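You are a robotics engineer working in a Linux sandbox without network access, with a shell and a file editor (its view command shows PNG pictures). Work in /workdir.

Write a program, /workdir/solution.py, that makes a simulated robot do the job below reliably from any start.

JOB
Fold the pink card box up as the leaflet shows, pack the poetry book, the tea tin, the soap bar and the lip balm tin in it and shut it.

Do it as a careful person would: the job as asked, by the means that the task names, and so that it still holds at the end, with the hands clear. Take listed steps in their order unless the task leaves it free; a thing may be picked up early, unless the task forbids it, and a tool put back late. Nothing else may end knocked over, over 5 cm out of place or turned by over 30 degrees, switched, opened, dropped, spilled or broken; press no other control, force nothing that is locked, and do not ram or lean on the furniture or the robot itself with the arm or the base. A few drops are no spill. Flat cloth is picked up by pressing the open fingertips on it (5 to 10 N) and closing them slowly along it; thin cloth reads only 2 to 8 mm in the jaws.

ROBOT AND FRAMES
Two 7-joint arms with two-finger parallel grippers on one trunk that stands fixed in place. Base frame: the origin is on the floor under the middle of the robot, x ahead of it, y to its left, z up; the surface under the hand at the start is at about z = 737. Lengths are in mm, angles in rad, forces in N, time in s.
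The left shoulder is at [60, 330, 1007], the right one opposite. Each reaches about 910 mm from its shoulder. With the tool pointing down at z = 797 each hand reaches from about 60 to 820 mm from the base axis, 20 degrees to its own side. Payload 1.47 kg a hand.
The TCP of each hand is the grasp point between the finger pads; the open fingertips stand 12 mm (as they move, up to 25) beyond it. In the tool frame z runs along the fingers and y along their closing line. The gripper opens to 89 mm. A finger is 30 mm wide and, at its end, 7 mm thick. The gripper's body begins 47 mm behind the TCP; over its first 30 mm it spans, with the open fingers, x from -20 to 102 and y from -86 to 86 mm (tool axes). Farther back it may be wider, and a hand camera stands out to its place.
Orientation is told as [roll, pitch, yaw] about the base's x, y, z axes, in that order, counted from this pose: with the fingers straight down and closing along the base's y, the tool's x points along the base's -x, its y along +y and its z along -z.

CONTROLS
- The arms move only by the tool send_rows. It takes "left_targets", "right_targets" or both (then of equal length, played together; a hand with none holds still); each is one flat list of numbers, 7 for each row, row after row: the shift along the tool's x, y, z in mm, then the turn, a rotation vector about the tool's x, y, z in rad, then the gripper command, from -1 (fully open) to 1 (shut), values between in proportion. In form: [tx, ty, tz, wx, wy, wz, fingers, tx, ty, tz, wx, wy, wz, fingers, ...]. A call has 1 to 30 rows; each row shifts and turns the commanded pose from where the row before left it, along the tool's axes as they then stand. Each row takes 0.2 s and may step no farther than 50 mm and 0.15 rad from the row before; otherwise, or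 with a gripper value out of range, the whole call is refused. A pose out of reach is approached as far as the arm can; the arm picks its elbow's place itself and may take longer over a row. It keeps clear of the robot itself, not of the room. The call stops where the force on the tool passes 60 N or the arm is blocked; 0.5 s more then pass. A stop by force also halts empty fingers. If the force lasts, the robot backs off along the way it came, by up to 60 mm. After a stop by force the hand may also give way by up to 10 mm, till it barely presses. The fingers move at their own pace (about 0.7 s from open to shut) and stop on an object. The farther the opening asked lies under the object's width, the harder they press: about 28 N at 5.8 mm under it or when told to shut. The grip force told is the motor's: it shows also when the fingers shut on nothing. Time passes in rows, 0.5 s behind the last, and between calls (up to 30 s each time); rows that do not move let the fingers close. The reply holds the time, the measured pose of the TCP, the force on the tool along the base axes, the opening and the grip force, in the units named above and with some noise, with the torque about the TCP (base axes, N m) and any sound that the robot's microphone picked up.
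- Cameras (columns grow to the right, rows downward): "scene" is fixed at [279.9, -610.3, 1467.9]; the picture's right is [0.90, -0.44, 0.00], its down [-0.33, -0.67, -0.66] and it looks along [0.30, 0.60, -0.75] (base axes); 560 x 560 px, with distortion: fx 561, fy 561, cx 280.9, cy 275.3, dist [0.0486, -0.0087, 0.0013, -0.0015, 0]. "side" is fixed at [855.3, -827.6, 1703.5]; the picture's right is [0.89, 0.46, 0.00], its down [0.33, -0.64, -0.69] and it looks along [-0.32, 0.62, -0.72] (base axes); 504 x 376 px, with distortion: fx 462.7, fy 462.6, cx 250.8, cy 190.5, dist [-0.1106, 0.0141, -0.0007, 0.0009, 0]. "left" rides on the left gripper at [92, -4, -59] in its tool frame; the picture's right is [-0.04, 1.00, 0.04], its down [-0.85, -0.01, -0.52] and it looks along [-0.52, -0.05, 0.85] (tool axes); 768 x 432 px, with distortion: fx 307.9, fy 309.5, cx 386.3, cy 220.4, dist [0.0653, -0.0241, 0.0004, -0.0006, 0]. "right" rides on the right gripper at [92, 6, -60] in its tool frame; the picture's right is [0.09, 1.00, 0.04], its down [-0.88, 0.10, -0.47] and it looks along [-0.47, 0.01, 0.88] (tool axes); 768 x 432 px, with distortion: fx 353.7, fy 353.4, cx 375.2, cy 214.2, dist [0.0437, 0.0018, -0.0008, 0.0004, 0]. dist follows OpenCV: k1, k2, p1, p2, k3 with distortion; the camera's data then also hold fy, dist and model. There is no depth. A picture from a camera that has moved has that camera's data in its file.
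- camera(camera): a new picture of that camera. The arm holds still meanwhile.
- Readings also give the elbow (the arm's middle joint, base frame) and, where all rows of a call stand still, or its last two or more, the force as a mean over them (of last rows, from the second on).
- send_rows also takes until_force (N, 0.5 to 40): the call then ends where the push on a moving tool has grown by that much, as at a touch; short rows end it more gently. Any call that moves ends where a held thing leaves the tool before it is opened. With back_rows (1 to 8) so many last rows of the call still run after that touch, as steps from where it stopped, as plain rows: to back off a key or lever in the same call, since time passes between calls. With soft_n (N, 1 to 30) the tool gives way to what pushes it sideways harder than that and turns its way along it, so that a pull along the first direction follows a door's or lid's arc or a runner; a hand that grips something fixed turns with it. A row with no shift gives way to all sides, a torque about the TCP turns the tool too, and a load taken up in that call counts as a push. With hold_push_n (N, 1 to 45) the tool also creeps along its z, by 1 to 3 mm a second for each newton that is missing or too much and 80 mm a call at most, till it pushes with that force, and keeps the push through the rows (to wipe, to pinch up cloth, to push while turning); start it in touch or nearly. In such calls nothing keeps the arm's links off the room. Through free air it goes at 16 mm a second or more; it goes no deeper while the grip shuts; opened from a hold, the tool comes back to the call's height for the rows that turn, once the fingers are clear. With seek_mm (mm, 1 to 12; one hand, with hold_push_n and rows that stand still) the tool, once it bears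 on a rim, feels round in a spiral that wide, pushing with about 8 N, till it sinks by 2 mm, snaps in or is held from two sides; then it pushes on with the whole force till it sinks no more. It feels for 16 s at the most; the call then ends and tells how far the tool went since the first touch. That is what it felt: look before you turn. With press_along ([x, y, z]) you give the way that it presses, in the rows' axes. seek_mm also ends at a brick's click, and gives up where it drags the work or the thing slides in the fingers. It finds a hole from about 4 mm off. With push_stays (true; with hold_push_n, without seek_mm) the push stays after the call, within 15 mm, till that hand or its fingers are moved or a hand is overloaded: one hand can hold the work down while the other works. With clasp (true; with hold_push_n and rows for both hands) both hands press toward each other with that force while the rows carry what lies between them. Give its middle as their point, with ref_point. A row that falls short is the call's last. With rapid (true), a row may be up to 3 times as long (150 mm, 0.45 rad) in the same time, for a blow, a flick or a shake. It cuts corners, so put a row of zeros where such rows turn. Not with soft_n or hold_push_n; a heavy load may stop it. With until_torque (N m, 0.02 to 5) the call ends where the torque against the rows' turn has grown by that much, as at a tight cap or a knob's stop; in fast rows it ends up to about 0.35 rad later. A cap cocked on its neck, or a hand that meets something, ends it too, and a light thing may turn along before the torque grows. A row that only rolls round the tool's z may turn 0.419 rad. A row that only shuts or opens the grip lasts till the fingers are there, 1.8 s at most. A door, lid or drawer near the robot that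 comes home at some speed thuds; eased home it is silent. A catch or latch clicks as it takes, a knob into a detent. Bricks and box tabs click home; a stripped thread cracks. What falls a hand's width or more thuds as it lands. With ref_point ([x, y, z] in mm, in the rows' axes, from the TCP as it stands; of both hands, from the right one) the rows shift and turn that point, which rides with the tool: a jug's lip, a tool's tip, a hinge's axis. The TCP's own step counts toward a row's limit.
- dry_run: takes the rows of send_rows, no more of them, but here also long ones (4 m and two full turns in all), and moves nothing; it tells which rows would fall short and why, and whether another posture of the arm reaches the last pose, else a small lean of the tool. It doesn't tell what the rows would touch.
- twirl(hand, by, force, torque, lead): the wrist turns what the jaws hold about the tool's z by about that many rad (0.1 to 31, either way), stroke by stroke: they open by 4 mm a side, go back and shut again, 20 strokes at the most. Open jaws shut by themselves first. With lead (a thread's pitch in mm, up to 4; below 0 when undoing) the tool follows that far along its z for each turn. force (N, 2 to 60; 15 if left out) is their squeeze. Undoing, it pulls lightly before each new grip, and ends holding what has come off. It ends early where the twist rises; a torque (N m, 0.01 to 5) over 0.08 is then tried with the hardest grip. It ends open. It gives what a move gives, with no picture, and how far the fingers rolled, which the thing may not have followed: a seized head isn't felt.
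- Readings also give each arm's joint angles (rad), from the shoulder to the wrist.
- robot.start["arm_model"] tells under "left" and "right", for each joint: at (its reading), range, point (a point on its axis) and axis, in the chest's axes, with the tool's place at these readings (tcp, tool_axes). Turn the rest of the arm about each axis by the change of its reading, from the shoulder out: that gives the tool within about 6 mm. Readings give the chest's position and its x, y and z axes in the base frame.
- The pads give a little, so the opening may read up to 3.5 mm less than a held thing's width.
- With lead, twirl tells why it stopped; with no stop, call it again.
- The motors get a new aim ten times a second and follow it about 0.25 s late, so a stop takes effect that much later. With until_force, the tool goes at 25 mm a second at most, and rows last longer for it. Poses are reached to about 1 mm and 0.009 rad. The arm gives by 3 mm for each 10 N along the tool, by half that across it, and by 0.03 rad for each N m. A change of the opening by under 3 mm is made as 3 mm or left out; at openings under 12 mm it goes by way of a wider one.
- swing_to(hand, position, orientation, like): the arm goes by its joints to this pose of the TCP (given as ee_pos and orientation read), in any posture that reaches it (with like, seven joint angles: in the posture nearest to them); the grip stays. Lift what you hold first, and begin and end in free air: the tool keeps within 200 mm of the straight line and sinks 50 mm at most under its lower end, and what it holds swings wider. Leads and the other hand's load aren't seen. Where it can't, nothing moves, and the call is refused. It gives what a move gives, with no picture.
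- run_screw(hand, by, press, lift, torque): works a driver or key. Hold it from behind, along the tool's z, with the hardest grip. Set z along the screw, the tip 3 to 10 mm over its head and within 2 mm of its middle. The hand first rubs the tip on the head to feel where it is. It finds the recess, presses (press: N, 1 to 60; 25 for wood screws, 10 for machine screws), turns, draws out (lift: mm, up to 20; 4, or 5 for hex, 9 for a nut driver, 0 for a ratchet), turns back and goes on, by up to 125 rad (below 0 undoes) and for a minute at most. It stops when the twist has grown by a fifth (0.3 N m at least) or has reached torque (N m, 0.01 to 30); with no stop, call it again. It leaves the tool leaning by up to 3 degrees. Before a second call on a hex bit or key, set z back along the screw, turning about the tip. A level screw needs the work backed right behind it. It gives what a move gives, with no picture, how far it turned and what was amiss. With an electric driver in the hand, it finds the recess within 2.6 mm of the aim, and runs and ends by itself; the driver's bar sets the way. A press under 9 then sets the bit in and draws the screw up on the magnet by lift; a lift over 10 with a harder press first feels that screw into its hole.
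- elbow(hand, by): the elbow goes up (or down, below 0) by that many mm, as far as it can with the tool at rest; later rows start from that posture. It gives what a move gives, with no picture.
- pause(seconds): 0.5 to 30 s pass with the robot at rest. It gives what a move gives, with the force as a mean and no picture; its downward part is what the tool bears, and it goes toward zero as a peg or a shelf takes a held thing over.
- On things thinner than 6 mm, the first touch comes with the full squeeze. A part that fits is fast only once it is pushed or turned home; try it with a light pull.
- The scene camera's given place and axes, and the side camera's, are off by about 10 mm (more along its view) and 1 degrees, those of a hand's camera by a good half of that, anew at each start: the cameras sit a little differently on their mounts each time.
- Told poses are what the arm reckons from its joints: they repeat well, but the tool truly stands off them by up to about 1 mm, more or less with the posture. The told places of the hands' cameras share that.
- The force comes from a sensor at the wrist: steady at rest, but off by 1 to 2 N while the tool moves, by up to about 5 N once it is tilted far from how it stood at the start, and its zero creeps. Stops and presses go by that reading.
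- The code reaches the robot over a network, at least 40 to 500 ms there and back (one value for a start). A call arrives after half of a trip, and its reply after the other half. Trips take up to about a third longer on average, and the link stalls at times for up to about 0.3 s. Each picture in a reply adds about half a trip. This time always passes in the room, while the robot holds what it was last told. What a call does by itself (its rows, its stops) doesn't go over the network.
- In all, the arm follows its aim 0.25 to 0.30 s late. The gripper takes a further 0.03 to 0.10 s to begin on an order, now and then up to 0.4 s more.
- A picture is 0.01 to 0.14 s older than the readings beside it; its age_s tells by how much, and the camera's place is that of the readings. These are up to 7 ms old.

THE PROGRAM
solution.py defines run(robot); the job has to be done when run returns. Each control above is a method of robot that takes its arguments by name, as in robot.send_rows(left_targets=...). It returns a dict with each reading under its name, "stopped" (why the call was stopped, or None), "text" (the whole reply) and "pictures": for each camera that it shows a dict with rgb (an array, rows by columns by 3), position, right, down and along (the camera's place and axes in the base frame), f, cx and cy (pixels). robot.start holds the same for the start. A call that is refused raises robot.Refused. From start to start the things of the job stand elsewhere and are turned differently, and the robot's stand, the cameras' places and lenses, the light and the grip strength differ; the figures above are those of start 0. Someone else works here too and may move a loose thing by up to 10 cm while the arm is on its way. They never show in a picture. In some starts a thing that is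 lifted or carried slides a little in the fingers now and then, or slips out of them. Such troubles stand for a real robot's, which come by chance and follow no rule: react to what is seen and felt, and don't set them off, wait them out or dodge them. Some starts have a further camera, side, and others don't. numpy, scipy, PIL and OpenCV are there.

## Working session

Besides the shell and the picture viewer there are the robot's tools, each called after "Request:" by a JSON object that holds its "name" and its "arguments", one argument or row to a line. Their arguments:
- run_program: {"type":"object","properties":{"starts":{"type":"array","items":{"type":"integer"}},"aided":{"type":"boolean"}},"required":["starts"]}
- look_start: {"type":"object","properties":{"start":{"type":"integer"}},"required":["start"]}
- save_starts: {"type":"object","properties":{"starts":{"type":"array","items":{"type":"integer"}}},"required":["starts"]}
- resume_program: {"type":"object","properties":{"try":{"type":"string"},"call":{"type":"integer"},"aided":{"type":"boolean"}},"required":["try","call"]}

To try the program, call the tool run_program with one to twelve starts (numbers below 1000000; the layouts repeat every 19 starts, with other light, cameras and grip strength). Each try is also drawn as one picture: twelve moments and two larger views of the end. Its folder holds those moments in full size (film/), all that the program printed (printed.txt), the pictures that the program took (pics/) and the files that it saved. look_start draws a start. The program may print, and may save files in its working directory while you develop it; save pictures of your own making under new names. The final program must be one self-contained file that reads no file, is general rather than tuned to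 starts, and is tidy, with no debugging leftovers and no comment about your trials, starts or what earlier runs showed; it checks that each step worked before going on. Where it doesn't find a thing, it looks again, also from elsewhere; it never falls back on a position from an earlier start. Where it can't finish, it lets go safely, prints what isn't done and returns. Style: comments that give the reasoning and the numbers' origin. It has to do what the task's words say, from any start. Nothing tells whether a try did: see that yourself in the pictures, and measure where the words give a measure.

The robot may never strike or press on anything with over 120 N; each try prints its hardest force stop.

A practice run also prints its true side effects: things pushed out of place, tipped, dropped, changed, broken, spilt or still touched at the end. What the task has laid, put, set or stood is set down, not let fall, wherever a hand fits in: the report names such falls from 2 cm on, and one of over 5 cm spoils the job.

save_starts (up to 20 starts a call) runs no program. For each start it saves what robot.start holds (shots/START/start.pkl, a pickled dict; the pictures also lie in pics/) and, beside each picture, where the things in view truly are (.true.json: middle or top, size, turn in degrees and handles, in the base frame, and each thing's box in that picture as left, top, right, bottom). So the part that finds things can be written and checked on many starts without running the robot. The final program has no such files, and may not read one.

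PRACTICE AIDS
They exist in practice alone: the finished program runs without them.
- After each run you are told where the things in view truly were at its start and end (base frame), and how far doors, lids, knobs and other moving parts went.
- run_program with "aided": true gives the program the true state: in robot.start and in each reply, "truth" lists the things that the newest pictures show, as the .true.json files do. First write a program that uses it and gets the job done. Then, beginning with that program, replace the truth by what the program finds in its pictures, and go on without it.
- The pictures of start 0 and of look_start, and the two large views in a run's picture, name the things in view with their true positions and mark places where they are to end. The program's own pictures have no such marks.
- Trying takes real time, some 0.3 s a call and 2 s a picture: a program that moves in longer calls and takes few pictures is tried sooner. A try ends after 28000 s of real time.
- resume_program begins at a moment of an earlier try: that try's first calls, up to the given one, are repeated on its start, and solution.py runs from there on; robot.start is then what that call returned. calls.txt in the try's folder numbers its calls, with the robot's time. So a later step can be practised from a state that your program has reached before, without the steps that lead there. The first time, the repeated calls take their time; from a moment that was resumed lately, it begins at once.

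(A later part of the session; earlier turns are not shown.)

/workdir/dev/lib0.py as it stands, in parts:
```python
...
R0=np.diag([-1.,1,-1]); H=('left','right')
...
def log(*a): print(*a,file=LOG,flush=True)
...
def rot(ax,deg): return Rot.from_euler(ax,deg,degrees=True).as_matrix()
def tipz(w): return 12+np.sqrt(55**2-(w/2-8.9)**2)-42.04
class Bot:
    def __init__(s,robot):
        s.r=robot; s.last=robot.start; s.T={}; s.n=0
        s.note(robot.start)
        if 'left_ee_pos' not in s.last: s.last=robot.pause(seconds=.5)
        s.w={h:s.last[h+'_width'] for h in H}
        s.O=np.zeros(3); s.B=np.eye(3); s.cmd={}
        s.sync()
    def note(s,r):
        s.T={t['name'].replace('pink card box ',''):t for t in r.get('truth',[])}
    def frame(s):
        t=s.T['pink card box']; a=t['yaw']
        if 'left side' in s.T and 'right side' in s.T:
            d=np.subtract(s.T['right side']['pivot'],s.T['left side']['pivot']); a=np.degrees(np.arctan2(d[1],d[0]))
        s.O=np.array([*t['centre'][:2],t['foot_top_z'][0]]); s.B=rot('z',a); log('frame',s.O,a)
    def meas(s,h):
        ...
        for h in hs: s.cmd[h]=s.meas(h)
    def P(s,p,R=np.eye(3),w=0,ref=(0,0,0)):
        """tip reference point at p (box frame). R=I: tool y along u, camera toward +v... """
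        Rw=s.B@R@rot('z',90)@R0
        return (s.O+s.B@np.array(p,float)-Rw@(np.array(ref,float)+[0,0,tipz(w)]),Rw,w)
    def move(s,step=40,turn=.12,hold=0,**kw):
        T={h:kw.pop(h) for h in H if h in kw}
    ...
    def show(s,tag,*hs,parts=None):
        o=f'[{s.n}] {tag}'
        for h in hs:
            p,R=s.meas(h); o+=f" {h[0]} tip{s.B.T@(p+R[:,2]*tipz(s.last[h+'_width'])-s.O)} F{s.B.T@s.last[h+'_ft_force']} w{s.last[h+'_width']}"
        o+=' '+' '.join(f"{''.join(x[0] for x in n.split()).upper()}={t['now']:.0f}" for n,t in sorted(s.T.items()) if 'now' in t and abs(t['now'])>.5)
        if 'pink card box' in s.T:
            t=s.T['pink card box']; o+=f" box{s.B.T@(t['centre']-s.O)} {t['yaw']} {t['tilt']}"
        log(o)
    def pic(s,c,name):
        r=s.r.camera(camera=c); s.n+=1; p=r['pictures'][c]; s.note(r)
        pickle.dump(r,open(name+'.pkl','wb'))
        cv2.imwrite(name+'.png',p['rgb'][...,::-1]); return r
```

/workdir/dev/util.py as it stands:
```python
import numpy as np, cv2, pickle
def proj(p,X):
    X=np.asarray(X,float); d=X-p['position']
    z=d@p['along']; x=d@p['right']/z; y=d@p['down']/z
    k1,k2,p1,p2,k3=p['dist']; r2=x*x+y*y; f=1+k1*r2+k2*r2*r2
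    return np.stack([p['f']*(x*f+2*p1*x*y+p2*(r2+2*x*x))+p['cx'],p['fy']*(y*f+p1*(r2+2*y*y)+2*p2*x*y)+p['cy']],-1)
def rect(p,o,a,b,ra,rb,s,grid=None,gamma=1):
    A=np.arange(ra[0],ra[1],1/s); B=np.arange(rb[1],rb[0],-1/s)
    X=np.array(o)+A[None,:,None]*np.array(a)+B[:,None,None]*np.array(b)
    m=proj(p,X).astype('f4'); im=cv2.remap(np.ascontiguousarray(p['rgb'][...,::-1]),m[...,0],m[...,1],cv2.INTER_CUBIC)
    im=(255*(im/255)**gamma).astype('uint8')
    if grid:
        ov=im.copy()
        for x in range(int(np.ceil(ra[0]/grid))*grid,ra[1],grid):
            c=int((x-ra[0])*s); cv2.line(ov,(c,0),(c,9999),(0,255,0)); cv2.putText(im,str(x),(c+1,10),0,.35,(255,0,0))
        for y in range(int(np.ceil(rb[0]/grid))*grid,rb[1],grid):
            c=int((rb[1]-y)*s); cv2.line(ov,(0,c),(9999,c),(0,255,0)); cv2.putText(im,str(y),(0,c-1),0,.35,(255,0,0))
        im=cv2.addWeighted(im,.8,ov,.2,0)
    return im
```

Request:
{"name": "run_program", "arguments": {
  "starts": [0],
  "aided": true
}}

```text
start 0: the program ran to its end; ended at 117 s after 43 calls; force stops 0; side effects: none; picture: runs/005_start0/film.png
truly, at the start (base frame, mm): pink card box middle [551.0, -74.0, 739.0], turned -82.0 degrees; poetry book middle [671.0, 244.0, 745.0], turned -51.0 degrees; pink card box inside top [553.0, -73.0, 740.0], turned -82.0 degrees; tea tin middle [458.0, -300.0, 747.0], turned -13.0 degrees; soap bar middle [406.0, 211.0, 746.0], turned 9.0 degrees; lip balm tin middle [625.0, -289.0, 746.0], turned 123.0 degrees; pink card box left front ear middle [455.0, 41.0, 739.0], turned to -0.0 degrees (shut 90.0, open 0.0); pink card box left side middle [532.0, 53.0, 739.0], turned to 0.0 degrees (shut 90.0, open 0.0); pink card box left back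 ear middle [606.0, 64.0, 739.0], turned to 0.0 degrees (shut 90.0, open 0.0); pink card box right front ear middle [493.0, -212.0, 739.0], turned to -0.0 degrees (shut 90.0, open 0.0); pink card box inner wall middle [427.0, -92.0, 739.0], turned to -0.0 degrees (shut 90.0, open 0.0); pink card box wall top middle [451.0, -89.0, 739.0], turned to -0.0 degrees (shut 90.0, open 0.0); pink card box front wall middle [476.0, -85.0, 739.0], turned to -0.0 degrees (shut 90.0, open 0.0); pink card box right side middle [570.0, -200.0, 739.0], turned to 0.0 degrees (shut 90.0, open 0.0); pink card box left lid wing middle [681.0, 64.0, 739.0], turned to 0.0 degrees (shut 90.0, open 0.0); pink card box back wall middle [626.0, -62.0, 739.0], turned to -0.0 degrees (shut 90.0, open 0.0)
truly, at the end (base frame, mm): pink card box middle [552.0, -72.0, 739.0], turned -82.0 degrees; poetry book middle [671.0, 244.0, 745.0], turned -51.0 degrees; pink card box inside top [554.0, -72.0, 740.0], turned -82.0 degrees; tea tin middle [458.0, -300.0, 747.0], turned -13.0 degrees; soap bar middle [406.0, 211.0, 746.0], turned 9.0 degrees; lip balm tin middle [625.0, -289.0, 746.0], turned 123.0 degrees; pink card box left side middle [534.0, 55.0, 739.0], turned to 0.0 degrees (shut 90.0, open 0.0); pink card box left front ear middle [457.0, 43.0, 739.0], turned to 0.0 degrees (shut 90.0, open 0.0); pink card box left back ear middle [608.0, 65.0, 739.0], turned to 0.0 degrees (shut 90.0, open 0.0); pink card box right side middle [571.0, -198.0, 746.0], turned to 18.9 degrees (shut 90.0, open 0.0); pink card box front wall middle [477.0, -83.0, 739.0], turned to 0.0 degrees (shut 90.0, open 0.0); pink card box back wall middle [627.0, -61.0, 739.0], turned to 0.0 degrees (shut 90.0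, open 0.0); pink card box right back ear middle [645.0, -187.0, 746.0], turned to 0.0 degrees (shut 90.0, open 0.0); pink card box right front ear middle [494.0, -209.0, 746.0], turned to 0.0 degrees (shut 90.0, open 0.0); pink card box wall top middle [453.0, -87.0, 739.0], turned to -0.0 degrees (shut 90.0, open 0.0); pink card box inner wall middle [429.0, -90.0, 739.0], turned to -0.0 degrees (shut 90.0, open 0.0)
truly, parts that move: pink card box left front ear turns from 90 (shut) to 0 (open) degrees: -0 at the start, -0 to -0 on the way, 0 at the end; pink card box left side turns from 90 (shut) to 0 (open) degrees: 0 at the start, 0 to 0 on the way, 0 at the end; pink card box left back ear turns from 90 (shut) to 0 (open) degrees: 0 at the start, 0 to 0 on the way, 0 at the end; pink card box right front ear turns from 90 (shut) to 0 (open) degrees: -0 at the start, -0 to -0 on the way, 0 at the end; pink card box inner wall turns from 90 (shut) to 0 (open) degrees: -0 at the start, -0 to -0 on the way, -0 at the end; pink card box wall top turns from 90 (shut) to 0 (open) degrees: -0 at the start, -0 to -0 on the way, -0 at the end; pink card box front wall turns from 90 (shut) to 0 (open) degrees: -0 at the start, -0 to -0 on the way, 0 at the end; pink card box right side turns from 90 (shut) to 0 (open) degrees: 0 at the start, 0 to 44.1 on the way, 18.9 at the end
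```

```bash
cd /workdir; cat $(ls -d runs/* | tail -1)/log.txt
```

```text
frame [551. -74. 737.] -81.37630804507404
  SHORT left 9.674826440505097
[3] hold l tip[-47.8   1.9   3.3] F[-3.3 -4.2 15.5] w0.0 r tip[150.1  -0.7 150.5] F[ 0.3 -0.1  0.1] w50.0  box[1.3 1.8 2. ] -82.0 0
[5] down r tip[130.1  -0.4   8. ] F[ 0.1 -1.6  2.6] w50.0  box[1.3 1.8 2. ] -82.0 0
[6] in r tip[127.6   0.3   8. ] F[ 1.4 -0.4  2. ] w50.0  box[1.3 1.8 2. ] -82.0 0
[7] in r tip[126.6  -0.1   8. ] F[1.4 0.4 2.1] w50.0  box[1.3 1.8 2. ] -82.0 0
[8] in r tip[126.1  -0.1   8. ] F[2.3 1.3 2. ] w50.4  box[1.3 1.8 2. ] -82.0 0
[9] in r tip[125.8  -0.2   7.9] F[2.8 1.  2.2] w50.4  box[1.3 1.8 2. ] -82.0 0
[10] in r tip[125.7  -0.1   8. ] F[ 4.  -0.5  3. ] w50.7  box[1.3 1.8 2. ] -82.0 0
[11] 5 r tip[125.4  -0.1   8. ] F[ 5.1  0.7 -0.2] w50.7  box[1.3 1.8 2. ] -82.0 0
[12] 10 r tip[125.3  -0.2  11. ] F[ 5.   0.9 -0.6] w50.7 RS=4 box[1.3 1.8 2. ] -82.0 0
[13] 20 r tip[123.9  -0.3  16. ] F[ 5.9  1.1 -0.9] w51.1 RS=11 box[1.3 1.8 2. ] -82.0 0
[14] 30 r tip[121.4  -0.2  21.7] F[ 6.8  0.6 -1.1] w51.1 RS=19 box[0.3 2.  2. ] -82.0 0
[15] 45 r tip[116.6   0.1  30. ] F[ 9.  -0.9  1.8] w51.7 RS=31 box[-0.7  2.1  2. ] -82.0 0
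[16] 60 r tip[109.    0.9  37.5] F[10.6 -1.5  6.1] w52.1 RS=44 box[-1.5  3.3  2. ] -82.0 0
[17] rel r tip[121.   -0.1  28.9] F[-0.5 -0.1 -0.5] w50.0 RS=19 box[-1.5  3.3  2. ] -82.0 0
[18] 115 r tip[91.9 -0.2 36.8] F[ 0.2  0.2 -0.3] w50.0 RS=19 box[-1.5  3.3  2. ] -82.0 0
[19] rel r tip[121.2  -0.3  36.5] F[-0.4 -0.4 -0.2] w50.0 RS=19 box[-0.5  3.1  2. ] -82.0 0
[20] 108 r tip[83.8 -0.  36.9] F[-0.2 -0.2 -0.1] w50.0 RS=19 box[-0.5  3.1  2. ] -82.0 0
[21] rel r tip[113.5   0.1  36.8] F[-0.3  0.1 -0.3] w50.0 RS=19 box[-0.5  3.1  2. ] -82.0 0
[22] 100 r tip[75.8 -0.1 36.4] F[-0.1 -0.1  0.1] w50.0 RS=19 box[-0.5  3.1  2. ] -82.0 0
[23] rel r tip[105.1  -0.7  36.7] F[-0.5 -0.2 -0.2] w50.0 RS=19 box[-0.5  3.1  2. ] -82.0 0
[24] 94 r tip[69.9 -0.2 36.5] F[ 0.1 -0.1 -0.3] w50.0 RS=19 box[-0.5  3.1  2. ] -82.0 0
[25] rel r tip[99.5 -0.2 36. ] F[-0.  -0.3 -0.3] w50.0 RS=19 box[-0.5  3.1  2. ] -82.0 0
[25] wait RS=19 box[-0.5  3.1  2. ] -82.0 0
  SHORT left 9.82835059678485
  TEXT ['left hand out of reach, approached as far as the arm can: row 13 (row 13: joint 7 at its end (1 is at the shoulder); short by 5.0 mm and 0.105 rad)']
  SHORT left 13.095328275290425
  SHORT right 8.329880185704674
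  TEXT ['left hand out of reach, approached as far as the arm can: row 1 (row 1: joint 7 at its end (1 is at the shoulder); short by 17.0 mm and 0.087 rad)']
  SHORT left 53.922763682543945
  SHORT right 61.750945031580684
  TEXT ['left hand out of reach, approached as far as the arm can: row 3 (row 3: joint 7 at its end (1 is at the shoulder); short by 3.0 mm and 0.017 rad)']
  SHORT left 59.00750871969864
  SHORT right 68.9742968215532
[30] hold l tip[-164.2   -0.2   56.8] F[ 0.2 -0.2 -0.1] w0.0 r tip[43.9  0.4 62.9] F[-0.3  0.1 -0.2] w0.0 RS=19 box[-1.8  1.3  2. ] -82.0 0
  SHORT left 40.96999318292365
[32] in l tip[-199.1   16.7   17.1] F[ 0.   0.  -0.2] w0.0 RS=19 box[-1.8  1.3  2. ] -82.0 0
  TEXT ['left hand out of reach, approached as far as the arm can: row 9 (row 9: joint 7 at its end (1 is at the shoulder); short by 4.0 mm and 0.035 rad)']
  SHORT left 38.82590040789556
[33] in l tip[-198.    15.3   14. ] F[ 0.3 -0.   0.1] w0.0 RS=19 box[-1.8  1.3  2. ] -82.0 0
  SHORT left 18.668893049187798
[34] in l tip[-181.2    4.4    6. ] F[ 0.4 -0.1 -0.1] w0.0 RS=19 box[-1.8  1.3  2. ] -82.0 0
  SHORT left 13.983674894301675
[35] in l tip[-176.3    0.6    3.9] F[ 0.2 -0.1  0.1] w0.0 RS=19 box[-1.8  1.3  2. ] -82.0 0
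  TEXT ['left hand out of reach, approached as far as the arm can: row 2 (row 2: joint 7 at its end (1 is at the shoulder); short by 3.0 mm and 0.052 rad)']
  SHORT left 13.43936169442377
[36] in l tip[-174.4   -0.9    4. ] F[ 0.1 -0.  -0.3] w0.0 RS=19 box[-1.8  1.3  2. ] -82.0 0
  SHORT left 13.388962773722318
[37] 5 l tip[-173.6   -1.4    4. ] F[ 0.1 -0.1 -0.2] w0.0 RS=19 box[-1.8  1.3  2. ] -82.0 0
  SHORT left 13.49070842656818
[38] 10 l tip[-173.7   -1.3    4. ] F[-0.  -0.2 -0.4] w0.0 RS=19 box[-1.8  1.3  2. ] -82.0 0
  SHORT left 16.08499175317479
[39] 20 l tip[-173.7   -1.3    4. ] F[ 0.1  0.1 -0.3] w0.0 RS=19 box[-1.8  1.3  2. ] -82.0 0
  SHORT left 20.854599908581303
[40] 30 l tip[-173.7   -1.3    4. ] F[ 0.1 -0.1 -0.2] w0.0 RS=19 box[-1.8  1.3  2. ] -82.0 0
  TEXT ['left hand out of reach, approached as far as the arm can: row 3 (row 3: joint 7 at its end (1 is at the shoulder); short by 4.0 mm and 0.035 rad)']
  SHORT left 27.33179248031628
[41] 45 l tip[-171.3   -2.1    5.2] F[ 0.2  0.2 -0.1] w0.0 RS=19 box[-1.8  1.3  2. ] -82.0 0
  TEXT ['left hand out of reach, approached as far as the arm can: row 2 (row 2: joint 7 at its end (1 is at the shoulder); short by 3.0 mm and 0.035 rad)']
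  SHORT left 33.66222004065598
[42] 60 l tip[-168.3   -4.4    7.2] F[ 0.1 -0.1 -0.2] w0.0 RS=19 box[-1.8  1.3  2. ] -82.0 0
```

```bash
cd /workdir
python3 - <<'E'
import sys; sys.path.insert(0,'/workdir/dev')
from util import *
import json
out=[]
for i in range(19):
    d=pickle.load(open(f'/workdir/shots/{i}/start.pkl','rb'))
    z=[t for t in json.load(open(f'/workdir/shots/{i}/pics/000_scene.true.json'))['things'] if t['name']=='pink card box'][0]['foot_top_z'][0]
    s=.31
    c='side' if 'side' in d['pictures'] else 'scene'
    im=rect(d['pictures']['scene'],[0,0,z],[0,-1,0],[1,0,0],(-600,600),(0,1050),s)
    f=lambda x,y:(int((600-y)*s),int((1050-x)*s))
    for y in (330,-330): cv2.circle(im,f(60,y),int(712*s),(0,0,255)); cv2.circle(im,f(60,y),4,(0,0,255),-1)
    cv2.putText(im,f'{i} {c}',(5,20),0,.7,(0,255,255),2)
    out.append(im); print(i,list(d['pictures']),z,d['left_ee_pos'],d['right_ee_pos'],d['left_orientation'],d['right_orientation'],d['left_joint angles'][6],d['right_joint angles'][6],d['chest position'][2],d['pictures']['left']['f'],d['pictures']['right']['f'],d['pictures']['left']['rgb'].shape[:2])
out.append(out[0]*0)
cv2.imwrite('/workdir/dev/v2.png',np.vstack([np.hstack(out[k:k+5]) for k in range(0,20,5)]))
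E
python3 -c "import mujoco; print(mujoco.__version__)"
```

```text
0 ['scene', 'right', 'left', 'side'] 737.0 [439.1, 145.1, 1036.3] [394.8, -241.8, 1075.0] [0.0, 0.0, 0.0] [0.0, 0.0, 0.0] -2.625 -2.541 1007.0 307.9 353.7 (432, 768)
1 ['scene', 'right', 'left', 'side'] 740.0 [443.2, 134.3, 1041.3] [405.5, -221.6, 1078.0] [0.0, 0.0, 0.0] [-0.002, 0.0, 0.002] -2.62 -2.546 1007.1 306.1 309.1 (432, 768)
2 ['scene', 'right', 'left', 'side'] 750.0 [441.7, 300.0, 1028.9] [380.1, -93.5, 1065.8] [-0.002, -0.002, 0.0] [0.0, 0.0, 0.0] -2.447 -2.464 1007.0 363.0 352.9 (432, 768)
3 ['scene', 'right', 'left', 'side'] 742.0 [372.8, 120.1, 1067.7] [426.4, -179.9, 1032.5] [0.0, 0.0, 0.0] [0.0, 0.0, 0.0] -2.505 -2.552 1007.0 353.8 319.0 (432, 768)
4 ['scene', 'right', 'left', 'side'] 735.0 [479.6, 235.2, 997.6] [452.6, -92.2, 1016.6] [0.0, -0.002, 0.0] [0.001, 0.002, 0.0] -2.683 -2.604 1007.0 349.0 342.3 (432, 768)
5 ['scene', 'right', 'left', 'side'] 740.0 [445.8, 329.0, 975.5] [380.9, -91.0, 1080.3] [-0.002, 0.002, -0.002] [0.0, 0.0, 0.0] 2.787 -2.463 1007.1 343.3 316.7 (432, 768)
6 ['scene', 'right', 'left', 'side'] 731.0 [427.6, 177.3, 1062.1] [506.1, -183.7, 970.1] [0.003, 0.002, 0.0] [0.0, -0.002, 0.0] -2.51 -2.361 1007.1 344.9 299.4 (432, 768)
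7 ['scene', 'right', 'left', 'side'] 740.0 [451.0, 215.2, 1012.8] [441.2, -239.7, 992.4] [0.0, 0.0, 0.0] [0.002, 0.0, -0.002] -2.578 -2.367 1007.1 376.0 367.0 (432, 768)
8 ['scene', 'right', 'left', 'side'] 740.0 [436.9, 152.5, 996.3] [450.1, -219.9, 1070.0] [0.0, 0.0, 0.0] [0.002, 0.0, -0.002] -2.632 -2.428 1007.0 310.5 319.0 (432, 768)
9 ['scene', 'right', 'left', 'side'] 749.0 [410.0, 214.4, 1032.1] [436.7, -153.7, 1049.4] [0.0, 0.0, 0.0] [0.0, 0.0, 0.0] -2.491 -2.562 1007.0 370.2 342.9 (432, 768)
10 ['scene', 'right', 'left', 'side'] 746.0 [409.8, 215.3, 1028.9] [415.7, -203.5, 1047.3] [0.0, 0.0, 0.0] [0.0, 0.0, 0.0] -2.489 -2.545 1006.9 371.9 297.9 (432, 768)
11 ['scene', 'right', 'left', 'side'] 738.0 [432.0, 284.4, 1004.2] [482.8, -118.0, 1006.2] [0.0, -0.002, 0.0] [0.0, 0.0, 0.0] -2.559 -2.677 1007.1 339.5 374.0 (432, 768)
12 ['scene', 'right', 'left', 'side'] 734.0 [501.7, 217.5, 977.3] [449.8, -109.0, 979.4] [0.002, -0.003, -0.002] [0.0, -0.002, 0.0] -2.894 -2.628 1007.0 351.0 342.2 (432, 768)
13 ['scene', 'right', 'left', 'side'] 747.0 [439.2, 146.0, 1058.3] [432.0, -165.7, 1027.1] [0.0, 0.0, 0.0] [0.0, 0.0, 0.0] -2.625 -2.555 1007.0 313.1 346.9 (432, 768)
14 ['scene', 'right', 'left', 'side'] 732.0 [467.6, 258.6, 998.9] [499.1, -249.5, 974.3] [0.0, 0.0, 0.002] [-0.002, 0.002, 0.002] -2.45 -2.464 1007.0 375.5 355.3 (432, 768)
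15 ['scene', 'right', 'left', 'side'] 742.0 [467.5, 257.6, 1025.1] [427.2, -177.7, 1005.6] [0.0, 0.0, 0.0] [0.0, -0.002, 0.002] -2.447 -2.552 1007.2 336.1 352.9 (432, 768)
16 ['scene', 'right', 'left', 'side'] 746.0 [420.7, 192.9, 1066.8] [491.8, -223.7, 1000.0] [0.0, 0.0, 0.0] [-0.002, 0.0, 0.0] -2.506 -2.503 1006.8 310.1 326.1 (432, 768)
17 ['scene', 'right', 'left', 'side'] 734.0 [440.6, 141.5, 1042.0] [441.3, -139.6, 982.9] [0.0, 0.0, 0.0] [0.0, 0.0, 0.0] -2.623 -2.601 1007.0 345.1 291.3 (432, 768)
18 ['scene', 'right', 'left', 'side'] 747.0 [427.4, 284.5, 1015.7] [455.5, -83.9, 1024.1] [0.0, 0.0, -0.002] [0.0, 0.0, -0.002] 2.869 -2.587 1007.0 361.9 335.9 (432, 768)
3.10.0
```

View /workdir/dev/v2.png

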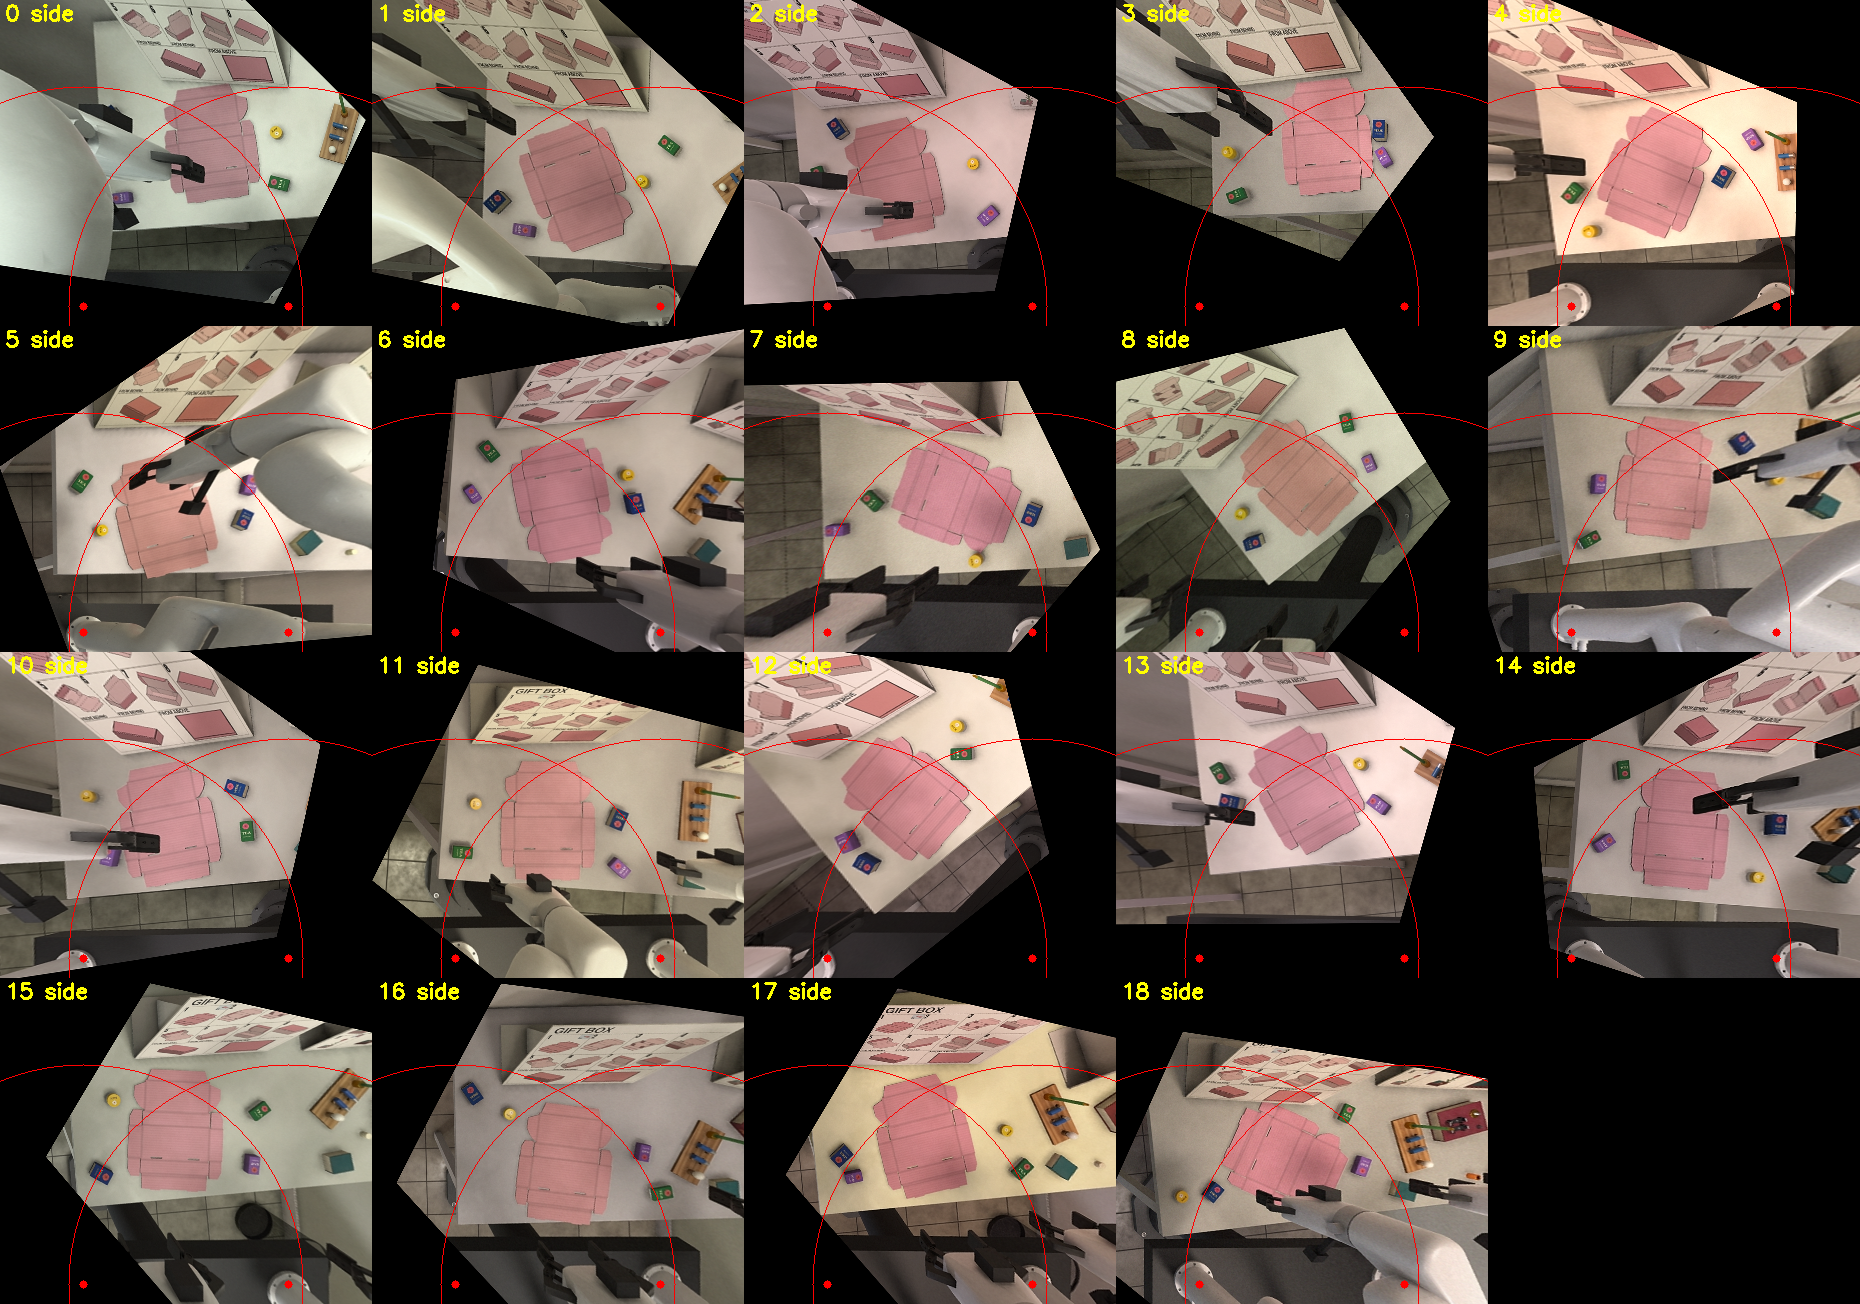

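```bash
cd /workdir
python3 - <<'E'
s=open('/workdir/dev/lib0.py').read()
s=s.replace('''    def P(s,p,R=np.eye(3),w=0,ref=(0,0,0)):
        """tip reference point at p (box frame). R=I: tool y along u, camera toward +v... """
        Rw=s.B@R@rot('z',90)@R0
        return (s.O+s.B@np.array(p,float)-Rw@(np.array(ref,float)+[0,0,tipz(w)]),Rw,w)
''','''    def P(s,p,cam=90,lean=(0,0),w=0,pad=None,ref=(0,0,0)):
        """tip at p (box frame); cam: heading of tool x; lean: deg the top leans to (u,v); pad: dir (u,v) of the finger whose inner tip edge is the ref"""
        Rb=Rot.from_rotvec([-lean[1],lean[0],0],degrees=True).as_matrix()@rot('z',cam-180)@R0
        ref=np.array(ref,float)
        if pad is not None: ref[1]+=np.sign(Rb[:2,1]@pad)*w/2
        Rw=s.B@Rb
        return (s.O+s.B@np.array(p,float)-Rw@(ref+[0,0,tipz(w)]),Rw,w)
    def fly(s,hold=0,**T):
        W={}
        for h,t in T.items():
            p,R=s.cmd[h]; sg=1 if h=='left' else -1
            sw=Rot.align_vectors([t[1][:,2]],[R[:,2]])[0]
            tw=Rot.from_matrix((sw.as_matrix()@R).T@t[1]).as_rotvec()[2]
            az=lambda p,R:np.arctan2(p[1]-R[1,2]*247-330*sg,p[0]-R[0,2]*247-60)
            j=s.last[h+'_joint angles'][6]-sg*(az(*t[:2])-az(p,R))
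            tw=min((tw,tw+2*np.pi,tw-2*np.pi),key=lambda a:abs(j-sg*a))
            W[h]=[(p+(t[0]-p)*f,Rot.from_rotvec(sw.as_rotvec()*f).as_matrix()@R@rot('z',np.degrees(tw*f)),t[2]) for f in (.25,.5,.75,1)]
        return s.move(hold=hold,**W)
''')
s=s.replace("if e>8:","if e>15:")
open('/workdir/dev/lib0.py','w').write(s)
E
cat > dev/e1.py <<'E'
def sc(a): return np.sin(np.radians(a)),np.cos(np.radians(a))
def touch(th,L,phi,d=7):
    s,c=sc(th); C=np.array([L*c+1.5*s,1.5+L*s-1.5*c])
    return C-d*np.array(sc(phi)) if th<90-phi else C-d*np.array([c,s])
def run(robot):
    b=Bot(robot); b.frame(); P=b.P
    for k,(wk,ho) in ((1,('right','left')),(-1,('left','right'))):
        W=60; phi=15
        F=lambda s,h: P([k*(106.5+s),0,h],90,(k*phi,0),W,(k,0))
        Ho=lambda h: P([-k*60,0,h],90,(-k*10,0))
        b.fly(**{ho:Ho(100),wk:F(48,100)})
        b.move(**{ho:Ho(10),wk:F(48,10)})
        b.move(**{ho:Ho(-3),wk:F(48,2)},step=3,hold=2); b.show('hold',*H)
        b.move(**{wk:F(40,1.8)},step=3,hold=2); b.show('in',wk)
        for a in (15,30,45,55):
            s,c=sc(a)
            b.move(**{wk:F(40*c,2+40*s)},step=3,hold=2); b.show(a,wk)
        b.move(**{wk:[F(46,30),F(46,4)]},step=8,hold=2); b.show('rel',wk)
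        b.move(**{wk:[F(*touch(a,43,phi,9)) for a in (20,30,45,60)]},step=5,hold=2); b.show(60,wk)
        for a in ((75,90,105,120,130) if k==1 else (90,140,150)):
            b.move(**{wk:[F(*touch(x,43,phi)) for x in (a-30,a-15,a)]},step=5,hold=6); b.show(a,wk)
            if a==120:
                b.move(**{wk:[F(*touch(x,43,phi)) for x in (a-15,a-30,a-55)]},step=5,hold=6); b.show('rel',wk)
                b.move(**{wk:[F(*touch(x,43,phi)) for x in (a-30,a-15,a)]},step=5,hold=50); b.show('long',wk)
            b.move(**{wk:[F(*touch(x,43,phi)) for x in (a-15,a-30,a-55)]},step=5,hold=6); b.show('rel',wk)
        b.note(robot.pause(seconds=30)); b.show('wait')
        b.move(**{ho:Ho(100),wk:F(10,100)})
    b.pic('left','a'); b.pic('right','b')
E
cat dev/lib0.py dev/e1.py > solution.py
```

```text
(no output)
```

Request:
{"name": "run_program", "arguments": {
  "starts": [14],
  "aided": true
}}

```text
start 14: the program ran to its end; ended at 181 s after 45 calls; force stops 0; side effects: none; picture: runs/006_start14/film.png
truly, at the start (base frame, mm): pink card box middle [434.0, 17.0, 733.0], turned -95.0 degrees; poetry book middle [488.0, -271.0, 740.0], turned -93.0 degrees; pink card box inside top [435.0, 17.0, 735.0], turned -95.0 degrees; tea tin middle [659.0, 208.0, 740.0], turned 95.0 degrees; soap bar middle [429.0, 266.0, 740.0], turned -145.0 degrees; lip balm tin middle [322.0, -209.0, 740.0], turned -20.0 degrees; pink card box right back ear middle [497.0, -117.0, 733.0], turned to 0.0 degrees (shut 90.0, open 0.0); pink card box right lid wing middle [571.0, -113.0, 733.0], turned to 0.0 degrees (shut 90.0, open 0.0); small bulb middle [466.0, -440.0, 756.0], turned -142.0 degrees; pink card box right side middle [422.0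, -110.0, 733.0], turned to 0.0 degrees (shut 90.0, open 0.0); pink card box left side middle [445.0, 145.0, 733.0], turned to 0.0 degrees (shut 90.0, open 0.0); pink card box left back ear middle [520.0, 138.0, 733.0], turned to 0.0 degrees (shut 90.0, open 0.0); pink card box left front ear middle [368.0, 152.0, 733.0], turned to -0.0 degrees (shut 90.0, open 0.0); battery middle [493.0, -475.0, 749.0], turned -142.0 degrees; pink card box right front ear middle [345.0, -103.0, 733.0], turned to -0.0 degrees (shut 90.0, open 0.0); pink card box left lid wing middle [592.0, 121.0, 733.0], turned to 0.0 degrees (shut 90.0, open 0.0)
truly, at the end (base frame, mm): pink card box middle [436.0, 17.0, 733.0], turned -95.0 degrees; poetry book middle [488.0, -271.0, 740.0], turned -93.0 degrees; pink card box inside top [438.0, 17.0, 735.0], turned -95.0 degrees; tea tin middle [659.0, 208.0, 740.0], turned 95.0 degrees; soap bar middle [429.0, 266.0, 740.0], turned -145.0 degrees; lip balm tin middle [322.0, -209.0, 740.0], turned -20.0 degrees; pink card box left side middle [448.0, 145.0, 733.0], turned to 0.0 degrees (shut 90.0, open 0.0); pink card box right side middle [425.0, -110.0, 733.0], turned to 0.0 degrees (shut 90.0, open 0.0); pink card box left front ear middle [370.0, 152.0, 733.0], turned to 0.0 degrees (shut 90.0, open 0.0); pink card box left back ear middle [523.0, 138.0, 733.0], turned to 0.0 degrees (shut 90.0, open 0.0); pink card box front wall middle [361.0, 24.0, 733.0], turned to 0.0 degrees (shut 90.0, open 0.0); pink card box right front ear middle [347.0, -103.0, 733.0], turned to 0.0 degrees (shut 90.0, open 0.0); pink card box right back ear middle [499.0, -117.0, 733.0], turned to 0.0 degrees (shut 90.0, open 0.0); pink card box back wall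 middle [512.0, 11.0, 733.0], turned to 0.0 degrees (shut 90.0, open 0.0); pink card box wall top middle [336.0, 26.0, 733.0], turned to -0.0 degrees (shut 90.0, open 0.0); pink card box inner wall middle [312.0, 29.0, 733.0], turned to -0.0 degrees (shut 90.0, open 0.0)
truly, parts that move: pink card box right back ear turns from 90 (shut) to 0 (open) degrees: 0 at the start, 0 to 0 on the way, 0 at the end; pink card box right lid wing turns from 90 (shut) to 0 (open) degrees: 0 at the start, 0 to 0 on the way, 0 at the end; pink card box right side turns from 90 (shut) to 0 (open) degrees: 0 at the start, 0 to 0 on the way, 0 at the end; pink card box left side turns from 90 (shut) to 0 (open) degrees: 0 at the start, 0 to 0 on the way, 0 at the end; pink card box left back ear turns from 90 (shut) to 0 (open) degrees: 0 at the start, 0 to 0 on the way, 0 at the end; pink card box left front ear turns from 90 (shut) to 0 (open) degrees: -0 at the start, -0 to -0 on the way, 0 at the end; pink card box right front ear turns from 90 (shut) to 0 (open) degrees: -0 at the start, -0 to -0 on the way, 0 at the end; pink card box left lid wing turns from 90 (shut) to 0 (open) degrees: 0 at the start, 0 to 0 on the way, 0 at the end
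```

```bash
cd /workdir; cat $(ls -d runs/* | tail -1)/log.txt
```

```text
frame [434.  17. 732.] -95.097399737979
[3] hold l tip[-58.8   1.3   2.9] F[-0.4 -3.2 12.8] w0.0 r tip[125.2  -0.3   9.8] F[0.2 0.2 0.2] w60.0  box[-0.1  1.   1. ] -95.0 0
[4] in r tip[118.1   0.4  10.6] F[2.7 0.5 3. ] w60.4  box[-0.2  2.   1. ] -95.0 0
[5] 15 r tip[115.9   0.3  20.9] F[0.3 0.6 0.2] w60.0  box[-0.2  2.   1. ] -95.0 0
[6] 30 r tip[112.   -0.   30.6] F[0.4 0.2 0.3] w60.0  box[-0.2  2.   1. ] -95.0 0
[7] 45 r tip[105.2   0.4  38.5] F[0.3 0.3 0.1] w60.0  box[-0.2  2.   1. ] -95.0 0
[8] 55 r tip[99.8  0.2 43.2] F[0.1 0.5 0.1] w60.0  box[-0.2  2.   1. ] -95.0 0
[9] rel r tip[122.8   0.1  12.5] F[0.2 0.3 0.2] w60.0  box[-0.2  2.   1. ] -95.0 0
[10] 60 r tip[97.4  0.1 38. ] F[0.6 0.3 0.1] w60.0  box[-0.2  2.   1. ] -95.0 0
[11] 75 r tip[88.  -0.  44.6] F[ 0.5  0.5 -0.2] w60.0  box[-0.2  2.   1. ] -95.0 0
[12] rel r tip[116.3  -0.2  16.8] F[-0.3  0.7  0.2] w60.0  box[-0.2  2.   1. ] -95.0 0
[13] 90 r tip[78.2  0.1 46.4] F[ 0.3  0.5 -0.2] w60.0  box[-0.2  2.   1. ] -95.0 0
[14] rel r tip[111.5   0.2  26.8] F[ 0.  -0.2 -0.1] w60.0  box[-0.2  2.   1. ] -95.0 0
[15] 105 r tip[69.6 -0.  45.7] F[ 0.2  0.  -0.6] w60.0  box[-0.2  2.   1. ] -95.0 0
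[16] rel r tip[104.9   0.1  35.4] F[ 0.3  0.5 -0.2] w60.0  box[-0.2  2.   1. ] -95.0 0
[17] 120 r tip[60.4  0.3 41.8] F[ 0.5  0.2 -0.3] w60.0  box[-0.2  2.   1. ] -95.0 0
[18] rel r tip[95.   0.2 41.2] F[0.2 0.2 0.3] w60.0  box[-0.2  2.   1. ] -95.0 0
[20] long r tip[60.6  0.1 41.4] F[ 0.2  0.1 -0.2] w60.0  box[-0.2  2.   1. ] -95.0 0
[21] rel r tip[95.  -0.1 41.1] F[ 0.2  0.4 -0.3] w60.0  box[-0.2  2.   1. ] -95.0 0
[22] 130 r tip[54.7 -0.1 38.5] F[ 0.1  0.1 -0.2] w60.0  box[-0.2  2.   1. ] -95.0 0
[23] rel r tip[87.4 -0.3 44.6] F[ 0.3  0.3 -0.4] w60.0  box[-0.2  2.   1. ] -95.0 0
[23] wait  box[-0.2  2.   1. ] -95.0 0
[27] hold l tip[-125.2   -0.4   10.4] F[-0.  -0.7 -0.1] w60.0 r tip[58.1  2.   2.5] F[ 0.6 -1.1  9.5] w0.0  box[-1.3  2.9  1. ] -95.0 0
[28] in l tip[-118.4    0.2   11.2] F[-2.2 -0.3  2.3] w60.4  box[-1.3  2.9  1. ] -95.0 0
[29] 15 l tip[-115.8   -0.4   20.9] F[ 0.  -0.5 -0.7] w60.0  box[-1.3  2.9  1. ] -95.0 0
[30] 30 l tip[-111.4   -0.4   30.4] F[ 0.2 -0.7 -0.6] w60.0  box[-1.3  2.9  1. ] -95.0 0
[31] 45 l tip[-105.2    0.2   38.9] F[ 0.2 -0.6 -0.6] w60.0  box[-1.3  2.9  1. ] -95.0 0
[32] 55 l tip[-100.3   -0.1   43.4] F[-0.  -0.6 -0.7] w60.0  box[-1.3  2.9  1. ] -95.0 0
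[33] rel l tip[-123.2   -0.1   12.4] F[ 0.2 -0.6 -0.4] w60.0  box[-1.3  2.9  1. ] -95.0 0
[34] 60 l tip[-97.6  -0.5  38.2] F[ 0.1 -0.4 -0.7] w60.0  box[-1.3  2.9  1. ] -95.0 0
[35] 90 l tip[-78.6  -0.6  46.5] F[ 0.  -0.5 -0.5] w60.0  box[-1.3  2.9  1. ] -95.0 0
[36] rel l tip[-111.6   -0.1   26.9] F[ 0.3 -0.7 -0.4] w60.0  box[-1.3  2.9  1. ] -95.0 0
[37] 140 l tip[-50.5  -0.3  34.4] F[ 0.  -0.5 -0.5] w60.0  box[-1.3  2.9  1. ] -95.0 0
[38] rel l tip[-82.1   0.3  45.1] F[ 0.2 -0.4 -0.4] w60.0  box[-1.4  3.9  1. ] -95.0 0
[39] 150 l tip[-47.2  -0.4  29.4] F[-0.1 -0.6 -0.4] w60.0  box[-1.4  3.9  1. ] -95.0 0
[40] rel l tip[-76.5   0.1  46.3] F[ 0.  -0.5 -0.6] w60.0  box[-1.4  3.9  1. ] -95.0 0
[40] wait  box[-1.4  3.9  1. ] -95.0 0
```

```bash
cd /workdir && cp dev/e1.py dev/e_spring.py && cat > dev/e1.py <<'E'
def sc(a): return np.sin(np.radians(a)),np.cos(np.radians(a))
def run(robot):
    b=Bot(robot); b.frame(); P=b.P; b.O[2]=731.6
    k=1; wk,ho='right','left'
    Ho=lambda h: P([-k*60,0,h],90,(-k*5,0))
    b.fly(left=Ho(100),right=P([150,0,100]))
    b.move(left=Ho(10)); b.move(left=Ho(-3),step=3,hold=2)
    tests=[('pad',4,70),('pad',8,60),('pad',12,60),('edge',0,0),('edge',-8,0),('edge',0,40),('back',0,0),('back',-8,0),('back',8,0)]
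    for kind,phi,W in tests:
        if kind=='pad': F=lambda s,h: P([106.5+s,0,h],90,(phi,0),W,(k,0)); h0=7*sc(phi)[0]
        elif kind=='edge': F=lambda s,h: P([106.5+s,0,h],0,(phi,0),W,None,(-15,0,0)); h0=0
        else: F=lambda s,h: P([106.5+s,0,h],90,(phi,0),W,None,(0,-7,0)); h0=max(0,14*sc(phi)[0])
        b.fly(right=F(50,15))
        for r in (41,38.5):
            b.move(right=F(49,h0-.7),step=4,hold=1)
            b.move(right=F(r,h0-.7),step=3,hold=2); b.show(f'{kind} {phi} {W} r{r} in',wk)
            b.move(right=F(r-1,h0+9),step=3,hold=2); b.show('   up',wk)
            b.move(right=F(50,15),step=10)
E
cat dev/lib0.py dev/e1.py > solution.py
```

```text
(no output)
```

Request:
{"name": "run_program", "arguments": {
  "starts": [14],
  "aided": true
}}

```text
start 14: the program ran to its end; ended at 138 s after 84 calls; force stops 0; side effects: reader box is still touched; picture: runs/007_start14/film.png
truly, at the start (base frame, mm): pink card box middle [434.0, 17.0, 733.0], turned -95.0 degrees; poetry book middle [488.0, -271.0, 740.0], turned -93.0 degrees; pink card box inside top [435.0, 17.0, 735.0], turned -95.0 degrees; tea tin middle [659.0, 208.0, 740.0], turned 95.0 degrees; soap bar middle [429.0, 266.0, 740.0], turned -145.0 degrees; lip balm tin middle [322.0, -209.0, 740.0], turned -20.0 degrees; pink card box right back ear middle [497.0, -117.0, 733.0], turned to 0.0 degrees (shut 90.0, open 0.0); pink card box right lid wing middle [571.0, -113.0, 733.0], turned to 0.0 degrees (shut 90.0, open 0.0); small bulb middle [466.0, -440.0, 756.0], turned -142.0 degrees; pink card box right side middle [422.0, -110.0, 733.0], turned to 0.0 degrees (shut 90.0, open 0.0); pink card box left side middle [445.0, 145.0, 733.0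], turned to 0.0 degrees (shut 90.0, open 0.0); pink card box left back ear middle [520.0, 138.0, 733.0], turned to 0.0 degrees (shut 90.0, open 0.0); pink card box left front ear middle [368.0, 152.0, 733.0], turned to -0.0 degrees (shut 90.0, open 0.0); battery middle [493.0, -475.0, 749.0], turned -142.0 degrees; pink card box right front ear middle [345.0, -103.0, 733.0], turned to -0.0 degrees (shut 90.0, open 0.0); pink card box left lid wing middle [592.0, 121.0, 733.0], turned to 0.0 degrees (shut 90.0, open 0.0)
truly, at the end (base frame, mm): pink card box middle [437.0, 17.0, 733.0], turned -95.0 degrees; poetry book middle [488.0, -271.0, 740.0], turned -93.0 degrees; pink card box inside top [439.0, 17.0, 735.0], turned -95.0 degrees; tea tin middle [659.0, 208.0, 740.0], turned 95.0 degrees; soap bar middle [429.0, 266.0, 740.0], turned -145.0 degrees; lip balm tin middle [322.0, -209.0, 740.0], turned -20.0 degrees; pink card box right side middle [426.0, -110.0, 733.0], turned to -0.0 degrees (shut 90.0, open 0.0); pink card box left side middle [448.0, 145.0, 733.0], turned to 0.0 degrees (shut 90.0, open 0.0); pink card box right front ear middle [348.0, -103.0, 733.0], turned to 0.0 degrees (shut 90.0, open 0.0); pink card box right back ear middle [500.0, -117.0, 733.0], turned to 0.0 degrees (shut 90.0, open 0.0); pink card box front wall middle [362.0, 24.0, 733.0], turned to 0.0 degrees (shut 90.0, open 0.0); pink card box back wall middle [512.0, 11.0, 733.0], turned to 0.0 degrees (shut 90.0, open 0.0); pink card box left back ear middle [523.0, 138.0, 733.0], turned to 0.0 degrees (shut 90.0, open 0.0); pink card box left front ear middle [371.0, 152.0, 733.0], turned to -0.0 degrees (shut 90.0, open 0.0); pink card box wall top middle [337.0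, 26.0, 733.0], turned to -0.0 degrees (shut 90.0, open 0.0); pink card box inner wall middle [312.0, 28.0, 733.0], turned to -0.0 degrees (shut 90.0, open 0.0)
truly, parts that move: pink card box right back ear turns from 90 (shut) to 0 (open) degrees: 0 at the start, 0 to 0 on the way, 0 at the end; pink card box right lid wing turns from 90 (shut) to 0 (open) degrees: 0 at the start, 0 to 0 on the way, 0 at the end; pink card box right side turns from 90 (shut) to 0 (open) degrees: 0 at the start, 0 to 11.3 on the way, -0 at the end; pink card box left side turns from 90 (shut) to 0 (open) degrees: 0 at the start, 0 to 0 on the way, 0 at the end; pink card box left back ear turns from 90 (shut) to 0 (open) degrees: 0 at the start, 0 to 0 on the way, 0 at the end; pink card box left front ear turns from 90 (shut) to 0 (open) degrees: -0 at the start, -0 to -0 on the way, -0 at the end; pink card box right front ear turns from 90 (shut) to 0 (open) degrees: -0 at the start, -0 to -0 on the way, 0 at the end; pink card box left lid wing turns from 90 (shut) to 0 (open) degrees: 0 at the start, 0 to 0 on the way, 0 at the end
```

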